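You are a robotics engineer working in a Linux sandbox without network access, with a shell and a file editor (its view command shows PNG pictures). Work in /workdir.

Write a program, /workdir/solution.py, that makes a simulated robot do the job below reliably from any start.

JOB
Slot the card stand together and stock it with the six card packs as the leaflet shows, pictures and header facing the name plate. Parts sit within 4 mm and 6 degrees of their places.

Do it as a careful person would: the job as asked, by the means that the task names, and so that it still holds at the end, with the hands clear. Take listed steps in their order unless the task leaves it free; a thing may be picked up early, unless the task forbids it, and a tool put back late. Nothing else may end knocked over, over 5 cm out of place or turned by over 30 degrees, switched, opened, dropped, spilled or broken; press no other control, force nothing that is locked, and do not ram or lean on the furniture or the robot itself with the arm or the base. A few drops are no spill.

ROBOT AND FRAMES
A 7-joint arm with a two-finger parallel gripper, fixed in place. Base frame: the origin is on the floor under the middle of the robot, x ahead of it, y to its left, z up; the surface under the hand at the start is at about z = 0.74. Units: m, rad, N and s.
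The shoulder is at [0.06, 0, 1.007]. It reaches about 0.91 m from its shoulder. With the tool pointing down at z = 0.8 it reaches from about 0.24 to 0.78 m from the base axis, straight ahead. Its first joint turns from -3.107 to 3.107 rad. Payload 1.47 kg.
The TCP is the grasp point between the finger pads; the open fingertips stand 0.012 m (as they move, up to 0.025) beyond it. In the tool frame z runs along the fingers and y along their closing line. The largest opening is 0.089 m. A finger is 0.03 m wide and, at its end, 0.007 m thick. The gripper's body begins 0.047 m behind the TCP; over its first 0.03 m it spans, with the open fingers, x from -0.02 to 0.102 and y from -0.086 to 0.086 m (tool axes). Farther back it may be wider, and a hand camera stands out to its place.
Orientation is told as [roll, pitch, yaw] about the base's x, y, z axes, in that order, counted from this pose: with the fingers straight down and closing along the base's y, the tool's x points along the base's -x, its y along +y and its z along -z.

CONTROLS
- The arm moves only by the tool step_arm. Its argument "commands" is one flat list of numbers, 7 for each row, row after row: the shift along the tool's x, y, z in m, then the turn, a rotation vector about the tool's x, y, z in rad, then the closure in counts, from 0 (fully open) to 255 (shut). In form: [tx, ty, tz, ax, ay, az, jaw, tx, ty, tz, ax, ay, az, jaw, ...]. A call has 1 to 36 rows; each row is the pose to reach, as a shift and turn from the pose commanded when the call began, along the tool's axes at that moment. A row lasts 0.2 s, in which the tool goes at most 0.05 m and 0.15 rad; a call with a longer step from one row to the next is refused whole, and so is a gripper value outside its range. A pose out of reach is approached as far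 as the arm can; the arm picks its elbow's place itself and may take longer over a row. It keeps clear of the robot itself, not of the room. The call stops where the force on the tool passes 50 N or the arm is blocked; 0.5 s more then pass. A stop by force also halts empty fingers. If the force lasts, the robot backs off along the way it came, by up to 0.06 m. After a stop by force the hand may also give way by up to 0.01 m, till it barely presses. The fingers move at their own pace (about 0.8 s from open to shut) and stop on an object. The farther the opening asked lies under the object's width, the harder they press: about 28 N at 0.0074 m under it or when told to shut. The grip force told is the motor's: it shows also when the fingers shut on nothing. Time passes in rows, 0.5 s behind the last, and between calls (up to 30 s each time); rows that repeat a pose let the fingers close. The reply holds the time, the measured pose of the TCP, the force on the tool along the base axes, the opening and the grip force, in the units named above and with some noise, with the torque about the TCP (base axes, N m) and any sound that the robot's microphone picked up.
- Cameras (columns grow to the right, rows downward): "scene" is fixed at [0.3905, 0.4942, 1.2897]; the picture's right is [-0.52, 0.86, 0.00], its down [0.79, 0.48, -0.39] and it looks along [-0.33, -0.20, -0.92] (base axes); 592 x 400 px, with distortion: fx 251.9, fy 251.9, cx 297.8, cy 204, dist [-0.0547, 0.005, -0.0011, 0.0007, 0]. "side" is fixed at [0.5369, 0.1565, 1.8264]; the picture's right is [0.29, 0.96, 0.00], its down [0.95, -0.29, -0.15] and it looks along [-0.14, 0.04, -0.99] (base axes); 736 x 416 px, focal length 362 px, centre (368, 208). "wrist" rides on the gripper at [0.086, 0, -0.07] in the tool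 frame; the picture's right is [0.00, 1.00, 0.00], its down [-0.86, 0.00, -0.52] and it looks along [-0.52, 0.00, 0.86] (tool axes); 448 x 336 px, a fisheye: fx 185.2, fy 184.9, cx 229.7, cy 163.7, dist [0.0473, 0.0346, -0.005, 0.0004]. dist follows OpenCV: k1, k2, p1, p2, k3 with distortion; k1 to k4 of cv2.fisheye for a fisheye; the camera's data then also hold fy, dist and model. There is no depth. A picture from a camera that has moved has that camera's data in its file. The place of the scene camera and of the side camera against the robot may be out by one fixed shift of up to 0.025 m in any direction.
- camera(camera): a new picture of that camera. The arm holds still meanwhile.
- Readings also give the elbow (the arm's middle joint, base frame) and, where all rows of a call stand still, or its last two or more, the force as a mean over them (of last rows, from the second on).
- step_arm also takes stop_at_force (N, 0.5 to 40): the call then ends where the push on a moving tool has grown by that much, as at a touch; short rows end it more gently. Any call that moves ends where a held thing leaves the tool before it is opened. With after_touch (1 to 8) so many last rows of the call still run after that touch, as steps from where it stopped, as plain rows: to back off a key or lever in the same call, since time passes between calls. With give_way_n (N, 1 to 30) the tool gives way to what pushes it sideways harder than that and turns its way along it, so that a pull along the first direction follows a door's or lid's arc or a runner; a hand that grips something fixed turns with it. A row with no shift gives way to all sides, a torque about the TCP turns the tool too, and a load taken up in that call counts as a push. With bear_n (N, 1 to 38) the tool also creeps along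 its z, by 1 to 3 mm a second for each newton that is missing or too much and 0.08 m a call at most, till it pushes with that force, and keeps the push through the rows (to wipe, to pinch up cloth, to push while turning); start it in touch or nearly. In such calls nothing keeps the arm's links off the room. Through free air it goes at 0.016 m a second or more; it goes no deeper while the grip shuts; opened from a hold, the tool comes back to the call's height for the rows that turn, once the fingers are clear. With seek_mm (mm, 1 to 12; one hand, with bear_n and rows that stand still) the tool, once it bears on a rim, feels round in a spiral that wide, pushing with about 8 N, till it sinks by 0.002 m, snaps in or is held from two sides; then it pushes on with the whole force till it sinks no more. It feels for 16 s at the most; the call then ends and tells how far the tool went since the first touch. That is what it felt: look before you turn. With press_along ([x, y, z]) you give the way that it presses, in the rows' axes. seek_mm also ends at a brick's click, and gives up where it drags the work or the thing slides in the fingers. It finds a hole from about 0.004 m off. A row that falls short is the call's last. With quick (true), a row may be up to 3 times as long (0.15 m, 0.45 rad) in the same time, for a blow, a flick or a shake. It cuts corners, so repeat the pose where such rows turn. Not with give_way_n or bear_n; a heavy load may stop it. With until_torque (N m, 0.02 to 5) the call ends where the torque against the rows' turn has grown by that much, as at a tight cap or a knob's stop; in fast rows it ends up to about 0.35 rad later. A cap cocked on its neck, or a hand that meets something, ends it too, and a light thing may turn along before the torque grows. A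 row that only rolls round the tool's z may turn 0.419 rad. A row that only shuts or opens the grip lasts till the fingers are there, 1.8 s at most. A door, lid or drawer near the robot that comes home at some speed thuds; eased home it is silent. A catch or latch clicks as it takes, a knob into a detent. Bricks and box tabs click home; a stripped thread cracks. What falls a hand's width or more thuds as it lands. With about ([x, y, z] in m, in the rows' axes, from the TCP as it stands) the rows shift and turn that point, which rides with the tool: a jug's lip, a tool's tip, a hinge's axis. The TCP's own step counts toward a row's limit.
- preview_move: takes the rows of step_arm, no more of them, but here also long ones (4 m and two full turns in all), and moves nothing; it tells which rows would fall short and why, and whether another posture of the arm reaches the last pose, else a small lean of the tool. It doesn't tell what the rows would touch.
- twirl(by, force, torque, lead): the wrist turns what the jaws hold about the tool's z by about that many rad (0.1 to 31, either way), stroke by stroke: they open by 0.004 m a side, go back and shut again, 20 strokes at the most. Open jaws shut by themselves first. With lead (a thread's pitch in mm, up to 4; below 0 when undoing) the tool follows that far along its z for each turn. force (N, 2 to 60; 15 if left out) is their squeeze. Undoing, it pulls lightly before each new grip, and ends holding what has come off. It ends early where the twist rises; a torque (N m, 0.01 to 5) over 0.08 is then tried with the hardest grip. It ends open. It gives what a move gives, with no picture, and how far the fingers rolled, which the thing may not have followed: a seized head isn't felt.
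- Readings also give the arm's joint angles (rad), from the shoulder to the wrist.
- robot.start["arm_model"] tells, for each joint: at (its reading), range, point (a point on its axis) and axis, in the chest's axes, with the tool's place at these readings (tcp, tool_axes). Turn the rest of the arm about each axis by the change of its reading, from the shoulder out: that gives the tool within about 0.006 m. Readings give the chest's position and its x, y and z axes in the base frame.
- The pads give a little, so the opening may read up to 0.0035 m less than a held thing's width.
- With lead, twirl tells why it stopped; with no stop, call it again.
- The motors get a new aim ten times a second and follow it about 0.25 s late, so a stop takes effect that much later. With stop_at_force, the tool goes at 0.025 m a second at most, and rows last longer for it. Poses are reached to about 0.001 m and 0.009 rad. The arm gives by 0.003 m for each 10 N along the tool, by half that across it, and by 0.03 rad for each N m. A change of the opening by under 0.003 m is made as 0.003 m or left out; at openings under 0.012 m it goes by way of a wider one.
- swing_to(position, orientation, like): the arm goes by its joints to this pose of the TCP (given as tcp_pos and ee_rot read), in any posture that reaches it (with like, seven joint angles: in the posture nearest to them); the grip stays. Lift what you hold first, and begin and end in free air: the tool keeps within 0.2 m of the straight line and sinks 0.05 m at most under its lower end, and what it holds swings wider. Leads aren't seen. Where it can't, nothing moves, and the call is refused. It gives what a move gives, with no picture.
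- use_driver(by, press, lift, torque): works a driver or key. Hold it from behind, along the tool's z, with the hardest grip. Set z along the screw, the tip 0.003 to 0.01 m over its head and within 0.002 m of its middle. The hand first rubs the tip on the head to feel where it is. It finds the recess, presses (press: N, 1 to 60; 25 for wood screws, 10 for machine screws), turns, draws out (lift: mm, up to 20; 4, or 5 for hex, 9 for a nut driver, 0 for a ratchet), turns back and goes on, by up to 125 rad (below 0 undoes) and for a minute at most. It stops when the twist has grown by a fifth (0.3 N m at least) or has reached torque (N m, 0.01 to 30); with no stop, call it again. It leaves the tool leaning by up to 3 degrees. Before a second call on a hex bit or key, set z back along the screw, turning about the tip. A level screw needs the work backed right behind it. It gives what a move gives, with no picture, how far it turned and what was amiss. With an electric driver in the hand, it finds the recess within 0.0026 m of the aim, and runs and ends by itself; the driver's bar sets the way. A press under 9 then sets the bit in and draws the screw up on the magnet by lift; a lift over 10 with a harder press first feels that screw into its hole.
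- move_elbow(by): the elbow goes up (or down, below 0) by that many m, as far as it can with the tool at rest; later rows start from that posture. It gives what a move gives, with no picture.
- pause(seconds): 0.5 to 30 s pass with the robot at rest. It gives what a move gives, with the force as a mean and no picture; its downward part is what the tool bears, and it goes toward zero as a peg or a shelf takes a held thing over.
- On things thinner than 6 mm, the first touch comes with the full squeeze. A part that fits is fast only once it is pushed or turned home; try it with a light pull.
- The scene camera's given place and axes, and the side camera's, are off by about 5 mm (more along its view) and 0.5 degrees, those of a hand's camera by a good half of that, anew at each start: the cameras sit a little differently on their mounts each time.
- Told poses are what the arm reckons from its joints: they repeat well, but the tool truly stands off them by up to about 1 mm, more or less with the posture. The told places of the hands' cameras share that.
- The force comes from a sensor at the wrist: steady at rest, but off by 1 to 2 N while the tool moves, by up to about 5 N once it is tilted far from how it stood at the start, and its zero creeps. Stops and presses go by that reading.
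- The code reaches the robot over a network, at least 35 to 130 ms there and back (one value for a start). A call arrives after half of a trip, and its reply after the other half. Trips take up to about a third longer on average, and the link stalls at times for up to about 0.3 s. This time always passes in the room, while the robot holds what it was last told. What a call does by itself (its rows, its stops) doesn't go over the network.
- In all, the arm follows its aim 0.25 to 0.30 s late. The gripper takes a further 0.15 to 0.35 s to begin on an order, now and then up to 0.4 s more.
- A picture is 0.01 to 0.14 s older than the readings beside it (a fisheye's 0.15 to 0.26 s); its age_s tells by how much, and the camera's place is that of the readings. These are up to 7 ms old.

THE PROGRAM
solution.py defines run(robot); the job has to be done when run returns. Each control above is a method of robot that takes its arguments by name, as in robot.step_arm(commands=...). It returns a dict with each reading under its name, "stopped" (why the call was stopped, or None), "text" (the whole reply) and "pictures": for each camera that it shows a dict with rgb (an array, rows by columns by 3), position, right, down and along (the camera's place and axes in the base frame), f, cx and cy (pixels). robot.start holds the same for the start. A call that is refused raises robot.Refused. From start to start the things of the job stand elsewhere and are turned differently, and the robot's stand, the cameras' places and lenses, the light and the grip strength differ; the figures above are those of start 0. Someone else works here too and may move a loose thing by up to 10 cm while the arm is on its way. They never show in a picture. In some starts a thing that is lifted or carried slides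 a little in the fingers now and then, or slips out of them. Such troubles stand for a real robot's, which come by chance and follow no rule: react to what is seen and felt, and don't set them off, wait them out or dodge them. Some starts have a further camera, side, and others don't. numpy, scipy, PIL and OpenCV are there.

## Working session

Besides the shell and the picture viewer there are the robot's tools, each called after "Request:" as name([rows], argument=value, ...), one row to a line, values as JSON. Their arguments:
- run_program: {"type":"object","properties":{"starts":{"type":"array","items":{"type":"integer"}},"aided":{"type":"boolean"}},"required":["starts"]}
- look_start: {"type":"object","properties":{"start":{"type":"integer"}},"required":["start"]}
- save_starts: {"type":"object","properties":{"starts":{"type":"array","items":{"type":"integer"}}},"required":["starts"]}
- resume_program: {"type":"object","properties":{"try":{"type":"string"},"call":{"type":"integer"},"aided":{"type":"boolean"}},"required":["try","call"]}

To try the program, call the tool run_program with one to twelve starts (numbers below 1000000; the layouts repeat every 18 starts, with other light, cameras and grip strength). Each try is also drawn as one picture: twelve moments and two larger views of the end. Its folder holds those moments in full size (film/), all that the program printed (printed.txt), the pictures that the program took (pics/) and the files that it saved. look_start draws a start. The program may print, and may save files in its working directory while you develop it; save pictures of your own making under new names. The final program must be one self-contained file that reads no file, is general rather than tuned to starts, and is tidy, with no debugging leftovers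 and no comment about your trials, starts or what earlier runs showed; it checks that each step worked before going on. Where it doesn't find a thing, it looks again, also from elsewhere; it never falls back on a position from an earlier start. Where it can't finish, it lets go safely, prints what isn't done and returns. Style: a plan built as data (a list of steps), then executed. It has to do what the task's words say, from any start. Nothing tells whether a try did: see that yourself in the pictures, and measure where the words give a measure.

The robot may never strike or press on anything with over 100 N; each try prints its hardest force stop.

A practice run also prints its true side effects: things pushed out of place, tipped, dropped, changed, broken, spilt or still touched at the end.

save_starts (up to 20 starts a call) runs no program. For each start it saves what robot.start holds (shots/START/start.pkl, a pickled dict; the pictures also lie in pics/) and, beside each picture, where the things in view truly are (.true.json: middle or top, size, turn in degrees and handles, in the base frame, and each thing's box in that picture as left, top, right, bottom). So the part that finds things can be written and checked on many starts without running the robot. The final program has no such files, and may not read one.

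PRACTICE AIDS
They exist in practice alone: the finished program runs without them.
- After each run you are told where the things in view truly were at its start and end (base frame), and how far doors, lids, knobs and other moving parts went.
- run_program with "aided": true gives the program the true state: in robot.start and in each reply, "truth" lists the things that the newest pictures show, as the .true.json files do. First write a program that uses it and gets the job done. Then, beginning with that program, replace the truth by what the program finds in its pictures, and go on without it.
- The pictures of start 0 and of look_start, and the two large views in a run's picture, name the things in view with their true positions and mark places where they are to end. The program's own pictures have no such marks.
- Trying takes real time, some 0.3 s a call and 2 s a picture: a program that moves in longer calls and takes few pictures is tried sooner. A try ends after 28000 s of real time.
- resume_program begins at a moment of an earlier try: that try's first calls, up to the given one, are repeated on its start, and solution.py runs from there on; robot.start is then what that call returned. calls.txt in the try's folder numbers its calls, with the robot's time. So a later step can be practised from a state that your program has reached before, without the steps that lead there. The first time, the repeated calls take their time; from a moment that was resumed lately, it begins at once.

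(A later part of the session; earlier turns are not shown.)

```bash
cd /workdir; ls; wc -l src/*; cat runs/036_start109/detail.txt | head -250
```

```text
A3.pkl
above.pkl
base.py
build.sh
data.py
dev.py
e.py
e1.py
e2.py
e3.py
e4.py
e5.py
e6.py
e7.py
e8.py
e9.py
ed.py
final_v1.py
lib0.py
meas.py
mkresume.py
mount3.pkl
o1.txt
o2.txt
pics
runs
sheet.py
shots
sol.py
solution.py
src
src_bak_ctx4
src_bak_ctx5
src_bak_ctx6
src_bak_ctx7
src_bak_ctx7b
start0
t1.py
t10.py
t11.py
t12.py
t13.py
t14.py
t15.py
t16.py
t17.py
t18.py
t19.py
t2.py
t20.py
t21.py
t22.py
t23.py
t24.py
t25.py
t26.py
t27.py
t28.py
t29.py
t3.py
t30.py
t31.py
t32.py
t33.py
t34.py
t35.py
t36.py
t37.py
t38.py
t39.py
t4.py
t40.py
t41.py
t42.py
t43.py
t44.py
t45.py
t46.py
t47.py
t48.py
t49.py
t5.py
t50.py
t51.py
t52.py
t53.py
t54.py
t55.py
t56.py
t57.py
t58.py
t59.py
t6.py
t60.py
t61.py
t62.py
t63.py
t64.py
t65.py
t66.py
t7.py
t8.py
t9.py
v
   173 src/a_geometry.py
   146 src/b_parts.py
   218 src/c_camera.py
   404 src/d_finder.py
   159 src/e_room.py
   236 src/f_grips.py
   108 src/g_arm.py
    21 src/h_plan.py
   246 src/i_eyes.py
   338 src/j_worker.py
    43 src/z_collect.py
    83 src/z_dev.py
    24 src/z_drop.py
    24 src/z_drop2.py
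    23 src/z_drop3.py
    15 src/z_resume.py
    11 src/z_x.py
  2272 total
  >> 1.8 [] None
  find rack True 7 0.84/1278 2s [ -2.1 493.3 746.   -0.   -0.  -41.2]
  find plinth True 7 0.95/608 1s [ 249.2  341.7  764.     0.    -0.  -141.1]
adjust 10 #11 -1.3 2.3 -2.1 0.2 -0.1 -0.4 rack:0.93 low :0.85 tall:0.83 tall:0.86 left:0.88 righ:0.86 head:0.84 plin:0.99
  find strawberry pack True 10 0.96/415 2s [371.6 252.  784.8  58.4 169.5  -0.4]
  find strawberry pack True 10 0.95/439 2s [ 447.5   75.2  785.4  118.8 -135.2    1.3]
  find sunflower pack True 10 0.97/318 2s [340.2 176.8 785.1  -0.6  -0.3 -13.1]
  find sunflower pack True 10 0.94/485 2s [ 473.5  239.9  785.6   -0.5   -0.2 -126.1]
  find rose pack True 10 0.92/405 2s [612.  391.4 784.8   0.1  -0.8 148.3]
  find rose pack True 10 0.96/344 2s [535.  170.8 785.2 155.6 -90.2   0.5]
  find shelf True 10 0.97/410 3s [513.5 300.6 748.5  -0.4   0.1 141.6]
  find shelf True 10 0.95/383 3s [349.1 565.3 748.   -0.1  -0.3 139.8]
  find shelf True 10 0.94/339 3s [588.  319.2 748.2   0.    0.1 -46. ]
adjust 10 #11 -1.8 1.9 -2.0 0.2 -0.1 -0.3 rack:0.94 low :0.85 tall:0.83 tall:0.86 left:0.89 righ:0.84 head:0.84 plin:0.99 stra:0.97 stra:0.97 sunf:0.97 sunf:0.95 rose:0.92 rose:0.97 shel:0.97 shel:0.96 shel:0.96
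move left side final w5 lean 0>0
11 t88 take left side 0.90/151 d[-0.0 0.3 0.1 -0.2 -0.2 0.0] hand[-0.0 -0.1 0.9] 
  feel False 0.0 -0.2 -0.2 -0.1 0.0 -0.2 | 0.0 0.3 0.2
12 t93 take left side 0.85/84 d[-0.2 0.1 0.0 -0.0 -0.4 -0.0] hand[-0.0 -0.1 1.4] 
  feel False 0.2 -0.1 -0.5 -0.1 0.0 -0.2 | 0.2 0.2 -0.2
13 t102 measure_load left side 0.89/80 d[0.1 0.0 0.2 0.0 -0.0 -0.0] hand[-0.5 -0.2 0.6] 
  >> 105.0 ["stopped in row 7: the force on the tool changed by as much as was asked; the commanded pose now lies on the row's line, as far along as the tool got"] stopped in row 7: the force on the tool changed by as much as was asked; the commanded pose now lies on the row's line, as far along as the tool got
  feel True -0.3 0.3 -6.0 0.1 0.2 0.1 | 0.1 0.1 0.8
14 t108 put left side 0.96/91 d[0.4 0.1 0.7 -0.2 -0.3 -0.2] hand[0.0 -0.3 0.6] 
move right side final w5 lean 0>0
15 t114 take right side 0.92/156 d[0.5 0.1 0.1 -0.1 -0.0 0.3] hand[0.2 -0.4 1.0] 
  feel False 0.4 -0.5 0.1 -0.1 0.1 -0.1 | -0.1 0.1 0.2
16 t118 take right side 0.85/86 d[-0.2 -0.4 -0.3 0.1 -0.4 0.2] hand[0.3 -0.3 1.3] 
  feel False 0.1 -0.4 -0.3 -0.1 0.1 -0.1 | 0.0 0.0 -0.5
17 t127 measure_load right side 0.84/86 d[-0.3 -0.0 -0.0 0.0 0.1 -0.2] hand[-0.1 -1.0 0.4] 
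  feel True -0.1 0.6 -6.6 0.0 0.1 0.0 | 0.2 0.0 1.1
18 t134 put right side 0.84/139 d[-0.1 -0.1 1.3 0.1 -0.1 0.3] hand[0.2 -0.6 0.0] 
move low rail final w5 lean 1>0
19 t141 take low rail 0.85/134 d[0.2 -0.7 0.0 0.4 0.1 -0.1] hand[0.0 -1.4 0.8] 
  feel False -0.6 -0.3 -0.3 -0.3 0.0 -0.0 | 0.0 0.1 0.2
20 t146 take low rail 0.82/113 d[0.4 0.5 -0.0 -0.2 0.0 -0.2] hand[0.1 -2.3 0.5] rack:0.50
  feel False 0.3 -0.5 0.4 -0.3 0.0 -0.0 | 0.3 0.1 -0.5
21 t155 measure_load low rail 0.86/111 d[0.4 -0.3 5.8 0.1 0.2 0.0] hand[-0.1 -0.5 0.8] 
  feel True -0.5 -0.5 -11.7 -0.1 -0.2 -0.2 | 0.0 -0.1 0.5
22 t162 put low rail 0.98/130 d[-0.2 -0.0 -0.6 0.0 0.1 0.0] hand[-0.3 -0.2 0.9] 
move tall rail final w5 lean 1>0
23 t173 take tall rail 0.87/145 d[0.2 0.2 -0.0 -0.0 0.2 -0.3] hand[-0.4 -0.5 0.0] 
  feel False -0.0 -0.2 0.5 0.1 0.2 -0.1 | 0.1 0.1 0.2
24 t178 take tall rail 0.94/65 d[0.3 -0.4 0.2 0.4 0.0 -0.2] hand[-0.3 -0.9 0.3] header:0.77
  feel False 0.3 0.1 0.3 0.2 -0.2 -0.1 | -0.1 -0.3 -0.3
25 t194 measure_load tall rail 0.91/65 d[-0.2 -0.2 -0.2 0.1 -0.0 0.2] hand[-0.0 -0.5 0.5] 
  feel True -0.0 -0.1 -6.3 -0.1 -0.1 -0.1 | -0.2 0.0 1.0
26 t203 put tall rail 0.80/94 d[-0.0 0.1 0.0 -0.1 -0.1 0.0] hand[-0.1 -0.5 0.5] 
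move tall rail final w5 lean 0>0
27 t209 take tall rail 0.98/133 d[0.1 -0.1 -0.0 0.1 0.2 -0.1] hand[-0.6 -0.4 0.8] 
  feel False 0.2 -0.1 0.0 0.0 0.1 0.2 | 0.1 0.2 0.3
28 t214 take tall rail 0.86/115 d[0.4 0.4 -0.1 -0.3 0.1 0.1] hand[-0.3 -0.6 0.8] 
  feel False 0.2 -0.1 -0.2 0.0 0.1 0.2 | 0.1 0.0 -0.2
29 t224 measure_load tall rail 0.92/113 d[0.0 -0.2 0.4 0.1 0.0 -0.0] hand[-0.1 -0.3 -0.0] 
  feel True 0.3 0.2 -7.3 0.1 -0.0 0.3 | 0.0 -0.2 1.1
30 t233 put tall rail 0.99/132 d[-0.0 0.2 0.5 -0.2 0.0 -0.0] hand[-0.3 -0.3 0.1] left side:0.79
move header final w5 lean 0>0
31 t238 take header 0.96/110 d[-0.1 0.2 -0.0 -0.1 0.0 -0.1] hand[-0.5 -0.2 0.7] low rail:0.41
  feel False -0.6 -0.1 0.1 -0.2 -0.0 -0.2 | 0.1 0.2 0.0
32 t243 take header 0.96/53 d[0.4 0.2 0.0 -0.4 0.1 0.1] hand[-0.7 -0.4 0.6] 
  feel False 0.6 -0.2 1.0 -0.3 0.1 -0.2 | 0.0 0.2 -0.8
33 t253 measure_load header 0.90/103 d[0.6 -0.1 -0.6 0.3 0.3 -0.0] hand[-0.7 -0.4 -0.2] 
  feel True 0.0 -0.2 -6.5 -0.2 0.1 -0.1 | 0.2 0.0 1.1
34 t262 put header 0.85/108 d[-0.3 0.6 0.4 0.4 -0.3 -0.1] hand[-0.5 0.1 -0.1] 
move shelf final w4 lean 15>15
35 t269 take shelf 0.94/104 d[0.1 -0.7 -0.1 -0.0 -0.2 0.1] hand[-0.8 0.4 0.8] 
  feel False -0.2 0.2 0.7 -0.1 0.0 -0.1 | -0.1 0.2 0.1
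36 t274 take shelf 0.99/199 d[-0.5 -0.7 -0.8 0.1 -0.1 -0.1] hand[-0.7 0.1 1.0] 
  feel False -0.2 0.3 -0.5 -0.1 0.0 -0.1 | -0.1 0.2 0.1
37 t283 measure_load shelf 0.98/223 d[0.0 0.2 -0.3 0.2 -0.0 -0.0] hand[-0.3 -0.9 -0.2] 
  feel False -0.2 -0.5 -0.1 0.1 0.3 -0.0 | 0.0 0.0 -0.2
38 t286 measure_load shelf 0.96/223 d[0.0 0.0 -0.0 0.1 0.0 -0.0] hand[-0.3 -0.6 0.2] 
  feel False 0.2 -0.0 -0.3 0.1 0.2 0.1 | -0.4 0.7 0.1
  >> 290.2 ['stopped in row 6: the held thing left the tool; the commanded pose is now the measured one'] stopped in row 6: the held thing left the tool; the commanded pose is now the measured one
** t290 #39 TROUBLE the part slipped out of the fingers shelf z0.929
   at ['attempt', 'install', 'advance', 'shift_part', 'shift_part', 'put', 'goes_down', 'feel2', 'feel', '<genexpr>', 'send']
** lose shelf
  feel False 0.1 0.3 0.4 0.1 0.1 0.1 | 0.1 0.3 0.0
adjust 3 #42 -1.8 1.9 -2.0 0.2 -0.1 -0.3 rack:0.99 low :0.88 tall:0.97 tall:0.84 left:0.69 righ:0.73 head:0.84 plin:0.76 stra:0.91 stra:0.96 sunf:0.93 sunf:0.97 rose:0.92 rose:0.97 shel:0.94 shel:0.89
  find shelf False 3 0.43/177 8s [154.7 526.5 890.1 153.8 -55.6  17.2]
  find shelf False 7 0.52/187 17s [ 71.9 534.1 808.5 149.8 -58.8  -5.2]
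  find shelf False 13 0.70/51 31s [621.  508.4 760.4 -84.3 -37.7  38.8]
  find shelf False 19 0.31/194 45s [ 11.4 477.9 757.7  53.  -24.7 -36. ]
adjust 19 #58 -1.8 1.9 -2.0 0.2 -0.1 -0.3 rack:1.00 low :0.79 tall:0.90 tall:0.85 left:0.74 righ:0.74 head:0.88 plin:0.81 stra:0.95 stra:0.97 sunf:0.95 sunf:0.94 rose:0.92 rose:0.98 shel:0.95 shel:0.95
move shelf final w4 lean 15>15
58 t486 take shelf 0.98/102 d[0.4 -0.3 0.0 -0.0 -0.0 -0.0] hand[0.0 0.7 0.0] 
  feel False -0.2 0.4 -0.3 -0.1 0.2 -0.1 | 0.1 -0.1 0.4
59 t491 take shelf 0.98/89 d[0.5 0.3 0.8 -0.0 -0.2 0.2] hand[0.0 0.5 0.6] 
  feel False 0.2 0.3 0.2 -0.1 0.2 -0.1 | 0.0 0.1 0.1
60 t501 measure_load shelf 0.95/229 d[0.2 0.5 0.7 0.1 0.1 -0.1] hand[-0.0 -0.6 -0.1] 
  feel True 4.1 1.0 -13.4 -0.0 0.1 0.1 | 0.1 -0.3 1.4
61 t505 measure_load shelf 0.97/229 d[-0.3 0.0 0.1 -0.1 0.4 -0.1] hand[-0.1 -0.6 -0.2] header:0.54
  feel True 4.5 0.6 -13.2 -0.2 0.1 0.1 | 0.7 0.1 1.4
62 t511 measure_load shelf 0.97/218 d[-0.2 0.0 0.0 -0.1 0.2 -0.1] hand[-0.5 -0.7 -0.1] header:0.54
  feel True 4.3 1.3 -13.6 -0.0 0.2 -0.1 | 0.5 -0.2 1.1
63 t516 measure_load shelf 0.98/218 d[-0.1 0.0 0.1 0.1 0.1 -0.0] hand[-0.2 -0.9 -0.3] header:0.53
  feel True 4.2 1.0 -13.8 -0.1 -0.1 0.0 | 0.5 0.0 1.4
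64 t521 measure_load shelf 0.97/219 d[-0.2 0.1 0.0 -0.0 0.3 -0.1] hand[-0.3 -0.6 -0.5] header:0.53
  feel True 4.2 1.0 -13.4 -0.0 0.1 -0.1 | 0.5 -0.3 1.0
65 t526 measure_load shelf 0.97/219 d[-0.2 0.0 0.0 -0.0 0.1 -0.1] hand[-0.6 -0.8 -0.7] header:0.56
  feel True 5.1 0.8 -14.1 -0.0 0.1 -0.1 | 0.4 0.0 0.9
66 t531 measure_load shelf 0.98/218 d[0.3 0.0 0.1 0.1 -0.2 0.0] hand[-0.1 -0.7 -0.1] header:0.51
  feel True 5.4 0.2 -13.8 -0.2 -0.3 -0.0 | 0.1 0.2 0.7
67 t536 measure_load shelf 0.98/218 d[0.0 -0.0 -0.0 0.0 0.1 -0.0] hand[-0.5 -0.5 -0.3] header:0.52
  feel True 5.5 0.8 -13.5 -0.3 -0.0 0.0 | 0.4 0.1 0.7
68 t541 measure_load shelf 0.97/219 d[-0.2 0.1 0.0 0.0 0.1 -0.0] hand[-0.3 -0.7 -0.6] header:0.51
  feel True 5.3 0.8 -14.1 -0.1 -0.1 -0.1 | 0.4 0.0 0.9
69 t547 measure_load shelf 0.97/219 d[-0.1 0.0 0.0 -0.0 0.0 -0.0] hand[-0.3 -0.6 -0.6] header:0.53
  feel True 5.2 0.4 -14.1 -0.1 -0.2 -0.0 | 0.6 0.3 0.7
** t552 #70 TROUBLE the shelf does not go in shelf z0.979
   at ['attempt', 'install', 'advance', 'shift_part', 'shift_part', 'put']
  feel False 0.2 0.0 -0.3 0.1 0.2 0.3 | 0.3 0.5 0.0
70 t565 measure_load shelf 0.99/214 d[0.6 -0.3 -0.3 0.1 -0.4 0.0] hand[0.1 0.5 0.3] 
  feel True -1.5 0.4 -6.6 -0.0 -0.3 0.4 | 0.2 0.4 0.9
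71 t572 put shelf 0.98/83 d[0.3 -1.0 0.1 -0.0 -0.1 0.5] hand[-0.1 0.6 0.2] 
  feel False -0.0 0.3 0.0 -0.1 -0.2 -0.1 | 0.3 0.2 0.1
adjust 3 #75 -1.8 1.9 -2.0 0.2 -0.1 -0.3 rack:0.92 low :0.25 tall:0.69 tall:0.72 left:0.68 righ:0.77 head:0.85 plin:0.89 stra:0.89 stra:0.90 sunf:0.92 sunf:0.90 rose:0.95 rose:0.93 shel:0.86 shel:0.97
  find shelf False 3 0.31/283 7s [590.3 143.9 884.9 -62.2   8.9  23.6]
  find shelf False 7 0.21/134 16s [ 714.9   -6.6  750.2    8.8  -27.  -132.6]
  find shelf False 13 0.29/110 30s [634.3 -48.5 751.5  34.1  10.   47.2]
  find shelf False 19 0.34/575 47s [ 677.8   -5.2  770.7   -7.6  -75.  -135. ]
adjust 19 #91 -1.8 1.9 -2.0 0.2 -0.1 -0.3 rack:1.00 low :0.73 tall:0.84 tall:0.79 left:0.78 righ:0.82 head:0.91 plin:0.91 stra:0.95 stra:0.94 sunf:0.96 sunf:0.94 rose:0.94 rose:0.96 shel:0.95 shel:0.96
move shelf final w4 lean 15>15
91 t770 take shelf 0.95/110 d[0.1 -0.2 0.1 -0.0 0.1 0.2] hand[-1.7 -0.3 0.8] 
  feel False 0.2 0.5 0.3 -0.1 -0.1 0.1 | 0.6 0.6 0.1
92 t775 take shelf 0.99/229 d[0.4 0.9 0.2 0.1 0.2 0.1] hand[-1.5 -0.2 0.7] 
  feel False 0.3 -0.0 0.4 -0.2 -0.3 0.2 | 0.1 0.8 0.0
93 t783 measure_load shelf 0.85/231 d[0.3 0.5 -6.0 0.6 -0.2 -0.1] hand[0.2 -0.8 -0.0] 
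  feel True 3.9 0.3 -13.6 -0.2 0.1 0.1 | 0.7 0.6 0.7
94 t788 measure_load shelf 0.95/218 d[-0.3 -0.5 -0.5 0.2 0.5 0.2] hand[-0.4 -0.9 -0.1] header:0.55
  feel True 4.3 0.3 -12.9 -0.2 -0.2 -0.1 | 0.7 0.4 1.1
95 t794 measure_load shelf 0.94/218 d[-0.2 -0.3 -0.2 -0.0 0.2 -0.1] hand[-0.2 -0.6 -0.4] header:0.45
  feel True 3.9 -0.2 -13.0 0.1 0.2 -0.1 | 0.7 0.6 0.7
96 t799 measure_load shelf 0.95/218 d[-0.4 -0.3 0.2 0.1 0.3 0.0] hand[-0.3 -0.7 -0.4] header:0.50
  feel True 3.7 0.6 -12.5 -0.1 -0.2 0.0 | 0.8 0.2 1.2
97 t804 measure_load shelf 0.93/218 d[-0.5 -0.3 -0.0 -0.1 0.3 0.0] hand[-0.4 -0.6 -0.7] header:0.44
  feel True 3.8 0.1 -12.6 -0.2 -0.2 0.1 | 0.9 0.5 1.3
98 t809 measure_load shelf 0.95/219 d[-0.1 0.9 1.2 -0.1 0.2 -0.2] hand[-0.4 -0.6 -0.5] 
  feel True 4.8 0.6 -14.3 -0.1 0.1 0.1 | 0.8 0.4 1.1
99 t814 measure_load shelf 0.97/220 d[-0.6 0.1 0.3 0.0 0.5 -0.1] hand[-0.3 -0.7 -0.5] header:0.49
  feel True 4.7 0.3 -13.7 -0.2 -0.2 0.2 | 0.3 0.7 0.2
100 t820 measure_load shelf 0.97/220 d[-0.1 -0.1 -0.1 -0.1 0.2 -0.2] hand[-0.5 -0.7 -0.4] header:0.51
  feel True 5.1 1.4 -14.2 -0.1 -0.3 -0.1 | 0.7 0.4 1.2
101 t825 measure_load shelf 0.96/220 d[-0.9 -0.0 0.3 -0.0 0.7 0.0] hand[-0.4 -0.6 -0.8] header:0.42
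  feel True 4.6 0.6 -14.1 -0.1 -0.3 -0.1 | 0.9 0.6 0.9
102 t830 measure_load shelf 0.96/220 d[0.2 -0.2 -0.1 -0.1 0.1 -0.2] hand[-0.2 -0.5 -0.3] header:0.48
  feel True 4.2 1.4 -13.7 0.2 0.2 0.1 | 0.5 0.4 0.9
** t835 #103 TROUBLE the shelf does not go in shelf z0.985
   at ['attempt', 'install', 'advance', 'shift_part', 'shift_part', 'put']
  feel False 0.1 -0.2 -0.3 0.1 0.1 0.0 | 0.0 0.4 0.2
103 t846 measure_load shelf 0.97/219 d[0.3 0.0 0.0 -0.2 -0.2 0.0] hand[-1.8 0.2 2.3] 
  feel True -1.9 0.4 -6.3 0.1 -0.2 0.0 | 0.0 0.1 1.0
104 t853 put shelf 0.95/92 d[-0.5 -1.6 0.1 -0.0 -0.0 -0.3] hand[-2.0 -0.4 2.1] 
  feel False -0.5 0.1 0.1 0.0 -0.2 0.0 | 0.5 0.9 0.3
adjust 3 #108 -1.8 1.9 -2.0 0.2 -0.1 -0.3 rack:0.99 low :0.85 tall:0.86 tall:0.65 left:0.81 righ:0.72 head:0.90 plin:0.90 stra:0.92 stra:0.96 sunf:0.78 sunf:0.89 rose:0.00 rose:0.50 shel:0.98 shel:0.85
  find shelf False 3 0.69/106 7s [184.2 370.  755.6 -46.2 -17.   37.1]
  find shelf False 7 0.29/401 16s [191.9 676.9 749.3  40.3  98.5 109.4]
  find shelf False 13 0.38/224 31s [ 51.3 585.7 753.4  22.6  52.5 124.5]
  find shelf False 19 0.67/50 47s [623.5 510.6 760.8  44.5 -98.4 -98.8]
adjust 19 #124 -1.8 1.9 -2.0 0.2 -0.1 -0.3 rack:1.00 low :0.82 tall:0.85 tall:0.86 left:0.79 righ:0.83 head:0.91 plin:0.92 stra:0.96 stra:0.97 sunf:0.97 sunf:0.94 rose:0.95 rose:0.99 shel:0.98 shel:0.96
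move shelf final w4 lean 15>15
124 t1044 take shelf 0.96/101 d[0.2 -0.4 0.0 -0.0 0.0 0.1] hand[-1.5 -0.5 1.6] 
  feel False -0.2 -0.1 0.3 0.0 -0.3 -0.2 | 0.3 0.5 0.4
125 t1049 take shelf 0.98/225 d[0.5 0.2 0.3 -0.3 -0.1 -0.1] hand[-1.8 -0.6 1.7] 
  feel False -0.1 0.1 -0.3 -0.0 -0.3 -0.2 | 0.6 0.6 0.1
126 t1056 measure_load shelf 0.88/227 d[0.1 0.4 -4.4 0.4 0.0 -0.0] hand[-0.6 -0.8 -0.2] 
  feel True 4.7 0.2 -11.7 -0.4 -0.1 -0.2 | 0.3 0.2 0.3
127 t1061 measure_load shelf 0.97/224 d[-0.6 -0.0 2.1 -0.0 0.9 0.3] hand[-1.0 -0.5 -0.4] header:0.55
  feel True 4.6 -0.1 -13.8 0.0 -0.1 -0.0 | 0.7 0.1 0.7
128 t1066 measure_load shelf 0.97/214 d[-0.4 0.1 1.1 -0.0 0.3 0.1] hand[-0.9 -0.6 -0.6] 
  feel True 5.1 0.6 -15.3 -0.1 -0.2 -0.1 | 0.7 0.0 0.7
129 t1071 measure_load shelf 0.95/214 d[-0.3 0.5 0.5 -0.1 0.5 0.3] hand[-0.8 -0.3 -0.4] 
  feel True 5.2 0.7 -15.2 -0.2 -0.1 0.2 | 0.8 0.2 0.8
130 t1076 measure_load shelf 0.95/224 d[-0.4 0.1 0.1 -0.0 0.3 0.2] hand[-0.7 -0.4 -0.6] 
  feel True 5.1 0.8 -15.9 -0.1 0.0 -0.0 | 0.8 -0.3 1.6
131 t1082 measure_load shelf 0.95/224 d[-0.1 -0.0 0.0 0.0 0.2 0.0] hand[-0.7 -0.3 -0.8] 
  feel True 5.8 0.5 -15.7 0.0 -0.0 -0.0 | 1.0 0.4 1.2
132 t1087 measure_load shelf 0.94/219 d[-0.1 -0.2 0.1 0.0 -0.1 -0.0] hand[-0.7 -0.5 -0.5] 
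  feel True 5.5 0.3 -15.8 -0.0 -0.0 0.0 | 0.4 0.3 1.0
133 t1092 measure_load shelf 0.94/224 d[-0.3 0.3 0.3 -0.0 0.3 0.2] hand[-0.6 -0.5 -0.7] 
  feel True 5.9 0.2 -16.1 -0.1 -0.5 0.2 | 0.4 0.3 0.7
134 t1096 measure_load shelf 0.94/223 d[-0.2 0.3 0.1 0.1 0.3 0.0] hand[-0.7 -0.5 -0.6] 
  feel True 4.9 1.1 -15.8 -0.2 -0.2 0.1 | 0.6 0.0 1.4
135 t1102 measure_load shelf 0.96/224 d[-0.3 0.3 0.2 0.1 0.3 0.1] hand[-0.8 -0.5 -0.5] 
  feel True 6.2 1.3 -16.5 0.2 -0.0 -0.2 | 0.7 0.1 1.1
** t1106 #136 TROUBLE the shelf does not go in shelf z0.983
   at ['attempt', 'install', 'advance', 'shift_part', 'shift_part', 'put']
  feel False -0.0 -0.1 -0.2 0.0 0.0 -0.1 | 0.6 0.4 0.3
136 t1118 measure_load shelf 0.95/217 d[-0.1 -0.1 -0.2 0.1 -0.1 -0.0] hand[-1.4 0.1 2.0] 
  feel True -2.1 0.9 -7.5 0.1 -0.1 -0.3 | 0.2 0.0 0.5
137 t1125 put shelf 0.94/83 d[0.4 -1.9 0.1 -0.0 -0.1 -0.7] hand[-1.8 -0.2 1.6] 
  feel False -0.2 0.5 0.2 0.1 -0.1 -0.2 | 0.8 0.4 0.1
adjust 3 #141 -1.8 1.9 -2.0 0.2 -0.1 -0.3 rack:0.99 low :0.77 tall:0.92 tall:0.80 left:0.81 righ:0.58 head:0.91 plin:0.77 stra:0.89 stra:0.91 sunf:0.00 sunf:0.96 rose:0.93 rose:0.86 shel:0.95 shel:0.92
  find shelf False 3 0.26/126 7s [141.2 618.1 749.6 -25.7 -65.9 127.3]
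  find shelf False 7 0.32/165 17s [ 95.  658.7 762.5  32.7 -11.1 -42.2]
  find shelf False 13 0.33/477 32s [179.  664.8 750.6  40.2 105.8 101.1]
  find shelf False 19 0.31/724 47s [168.9 598.1 748.1  66.9 -24.5 -37.4]
adjust 19 #157 -1.8 1.9 -2.0 0.2 -0.1 -0.3 rack:1.00 low :0.81 tall:0.87 tall:0.85 left:0.78 righ:0.80 head:0.91 plin:0.89 stra:0.95 stra:0.96 sunf:0.97 sunf:0.95 rose:0.93 rose:0.98 shel:0.96 shel:0.95
move shelf final w4 lean 15>15
157 t1319 take shelf 0.97/100 d[0.2 0.2 0.0 0.0 -0.0 -0.1] hand[-0.3 0.6 -0.2] 
  feel False 0.0 -0.2 -0.3 0.1 0.2 -0.1 | 0.2 0.0 0.5
158 t1324 take shelf 0.96/106 d[0.7 0.3 0.7 -0.0 -0.2 -0.0] hand[-0.8 0.3 0.5] 
  feel False -0.1 -0.2 0.1 0.1 0.2 -0.1 | 0.2 0.0 -0.1
159 t1334 measure_load shelf 0.92/218 d[0.2 0.4 0.7 -0.4 0.0 -0.2] hand[-0.5 -0.8 -0.2] 
  feel True 5.7 0.3 -13.7 -0.4 -0.1 0.2 | 0.5 -0.2 0.4
160 t1339 measure_load shelf 0.95/229 d[-0.4 0.1 0.1 -0.3 0.2 0.0] hand[-0.6 -0.8 -0.5] header:0.54
  feel True 5.9 0.4 -14.2 -0.3 0.0 0.1 | 0.8 -0.1 0.6
161 t1344 measure_load shelf 0.95/218 d[-0.2 -0.5 0.2 -0.2 0.4 0.1] hand[-0.6 -0.4 -0.2] 
  feel True 5.5 0.8 -14.4 -0.3 -0.2 -0.1 | 0.4 -0.1 0.9
162 t1349 measure_load shelf 0.97/219 d[-0.6 -0.1 -0.3 0.0 0.6 -0.0] hand[-0.5 -0.9 -0.1] 
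  feel True 4.5 0.4 -13.4 -0.2 -0.1 0.0 | 0.6 -0.4 0.9
163 t1355 measure_load shelf 0.92/217 d[-0.7 0.8 0.7 0.0 0.7 0.3] hand[-0.6 -0.6 -0.5] header:0.52
  feel True 5.9 0.8 -14.6 -0.1 -0.1 -0.3 | 0.4 -0.2 0.9
164 t1360 measure_load shelf 0.92/217 d[-0.5 0.3 0.6 0.1 0.3 0.1] hand[-0.7 -0.5 -0.0] 
  feel True 4.4 1.1 -14.4 -0.2 0.3 0.1 | 0.4 -0.2 0.9
165 t1365 measure_load shelf 0.92/217 d[-0.2 0.3 0.4 0.1 0.2 -0.1] hand[-0.3 -0.5 -0.4] 
  feel True 4.3 0.8 -12.6 -0.3 -0.1 0.1 | 0.9 -0.3 1.3
166 t1370 measure_load shelf 0.92/220 d[0.9 1.3 -0.7 -0.5 -0.6 -0.9] hand[-0.5 -0.7 -0.0] 
  feel True 4.1 0.9 -11.2 -0.1 -0.1 -0.1 | 0.8 -0.4 0.9
167 t1376 measure_load shelf 0.97/222 d[0.1 1.3 1.5 0.1 0.0 0.1] hand[-0.5 -0.7 -0.4] header:0.54
  feel True 5.3 0.8 -13.5 0.0 0.1 0.1 | 0.4 -0.5 1.1
168 t1381 measure_load shelf 0.96/222 d[0.3 0.3 0.4 0.1 -0.3 0.1] hand[-0.4 -0.8 0.0] 
  feel True 4.4 1.2 -13.0 0.1 -0.2 0.2 | 0.4 -0.3 0.7
** t1386 #169 TROUBLE the shelf does not go in shelf z0.982
   at ['attempt', 'install', 'advance', 'shift_part', 'shift_part', 'put']
  feel False -0.1 0.3 0.2 0.1 -0.1 0.1 | 0.3 0.1 -0.1
169 t1400 measure_load shelf 0.99/222 d[0.4 -0.1 -0.0 0.0 -0.4 0.1] hand[-0.5 0.5 0.2] 
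  feel True -1.3 -0.1 -6.4 -0.0 0.0 0.2 | 0.0 -0.1 0.6
170 t1407 put shelf 0.98/85 d[-0.3 0.2 0.1 -0.0 -0.1 0.0] hand[-0.2 0.5 0.6] 
  feel False 0.2 -0.6 -0.0 -0.2 -0.0 -0.4 | 0.3 0.0 0.1
adjust 3 #174 -1.8 1.9 -2.0 0.2 -0.1 -0.3 rack:0.92 low :0.58 tall:0.72 tall:0.72 left:0.77 righ:0.77 head:0.88 plin:0.89 stra:0.86 stra:0.90 sunf:0.91 sunf:0.92 rose:0.95 rose:0.93 shel:0.75 shel:0.97
  find shelf False 3 0.67/59 7s [366.5 397.6 791.5 116.2 -40.8  13.1]
  find shelf False 7 0.20/150 16s [ 700.9    8.6  747.5  -16.7  -25.9 -136.1]
  find shelf False 13 0.55/116 30s [613.3 532.  775.4  10.1  24.4  39. ]
  find shelf False 19 0.57/576 46s [722.6  -2.7 749.3 -48.6 -19.9  41.8]
adjust 19 #190 -1.8 1.9 -2.0 0.2 -0.1 -0.3 rack:1.00 low :0.76 tall:0.82 tall:0.78 left:0.77 righ:0.77 head:0.91 plin:0.93 stra:0.94 stra:0.94 sunf:0.94 sunf:0.94 rose:0.94 rose:0.96 shel:0.94 shel:0.96
move shelf final w4 lean 15>15
190 t1599 take shelf 0.95/106 d[0.2 -0.0 -0.1 0.0 -0.1 0.1] hand[-1.3 0.1 2.2] 
  feel False -0.3 -0.2 0.2 -0.2 0.1 -0.0 | 0.3 0.3 0.2
191 t1604 take shelf 0.99/228 d[0.4 -0.4 -0.3 -0.1 0.0 -0.2] hand[-1.6 -0.0 2.2] 
  feel False 0.1 -0.1 0.2 -0.3 0.1 -0.0 | 0.3 0.1 -0.1
192 t1612 measure_load shelf 0.89/218 d[0.2 -0.3 -0.2 -0.2 0.1 -0.0] hand[-0.0 -0.6 -0.5] 
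  feel True 4.5 0.1 -14.1 -0.0 0.1 -0.1 | 0.2 0.3 0.5
193 t1617 measure_load shelf 0.93/218 d[0.0 -0.2 -4.5 0.4 0.2 -0.0] hand[0.0 -0.7 -0.5] header:0.53
  feel True 2.8 0.4 -10.5 0.1 0.0 -0.1 | 0.7 0.0 0.0
194 t1622 measure_load shelf 0.98/218 d[-0.5 0.3 2.6 0.1 0.5 0.0] hand[-0.6 -0.6 -0.4] 
  feel True 4.1 -0.2 -13.1 -0.3 -0.5 -0.0 | 0.6 0.1 0.7
195 t1627 measure_load shelf 0.97/218 d[-0.3 0.2 0.6 -0.2 0.1 -0.3] hand[-0.5 -0.7 0.1] header:0.52
  feel True 4.5 0.6 -13.7 -0.4 -0.0 0.2 | 0.5 -0.2 1.2
196 t1633 measure_load shelf 0.98/218 d[-0.3 -0.1 0.3 -0.3 0.4 0.1] hand[-0.3 -0.5 -0.6] header:0.51
  feel True 4.4 0.5 -13.8 -0.1 -0.2 -0.0 | 0.5 -0.4 1.1
```

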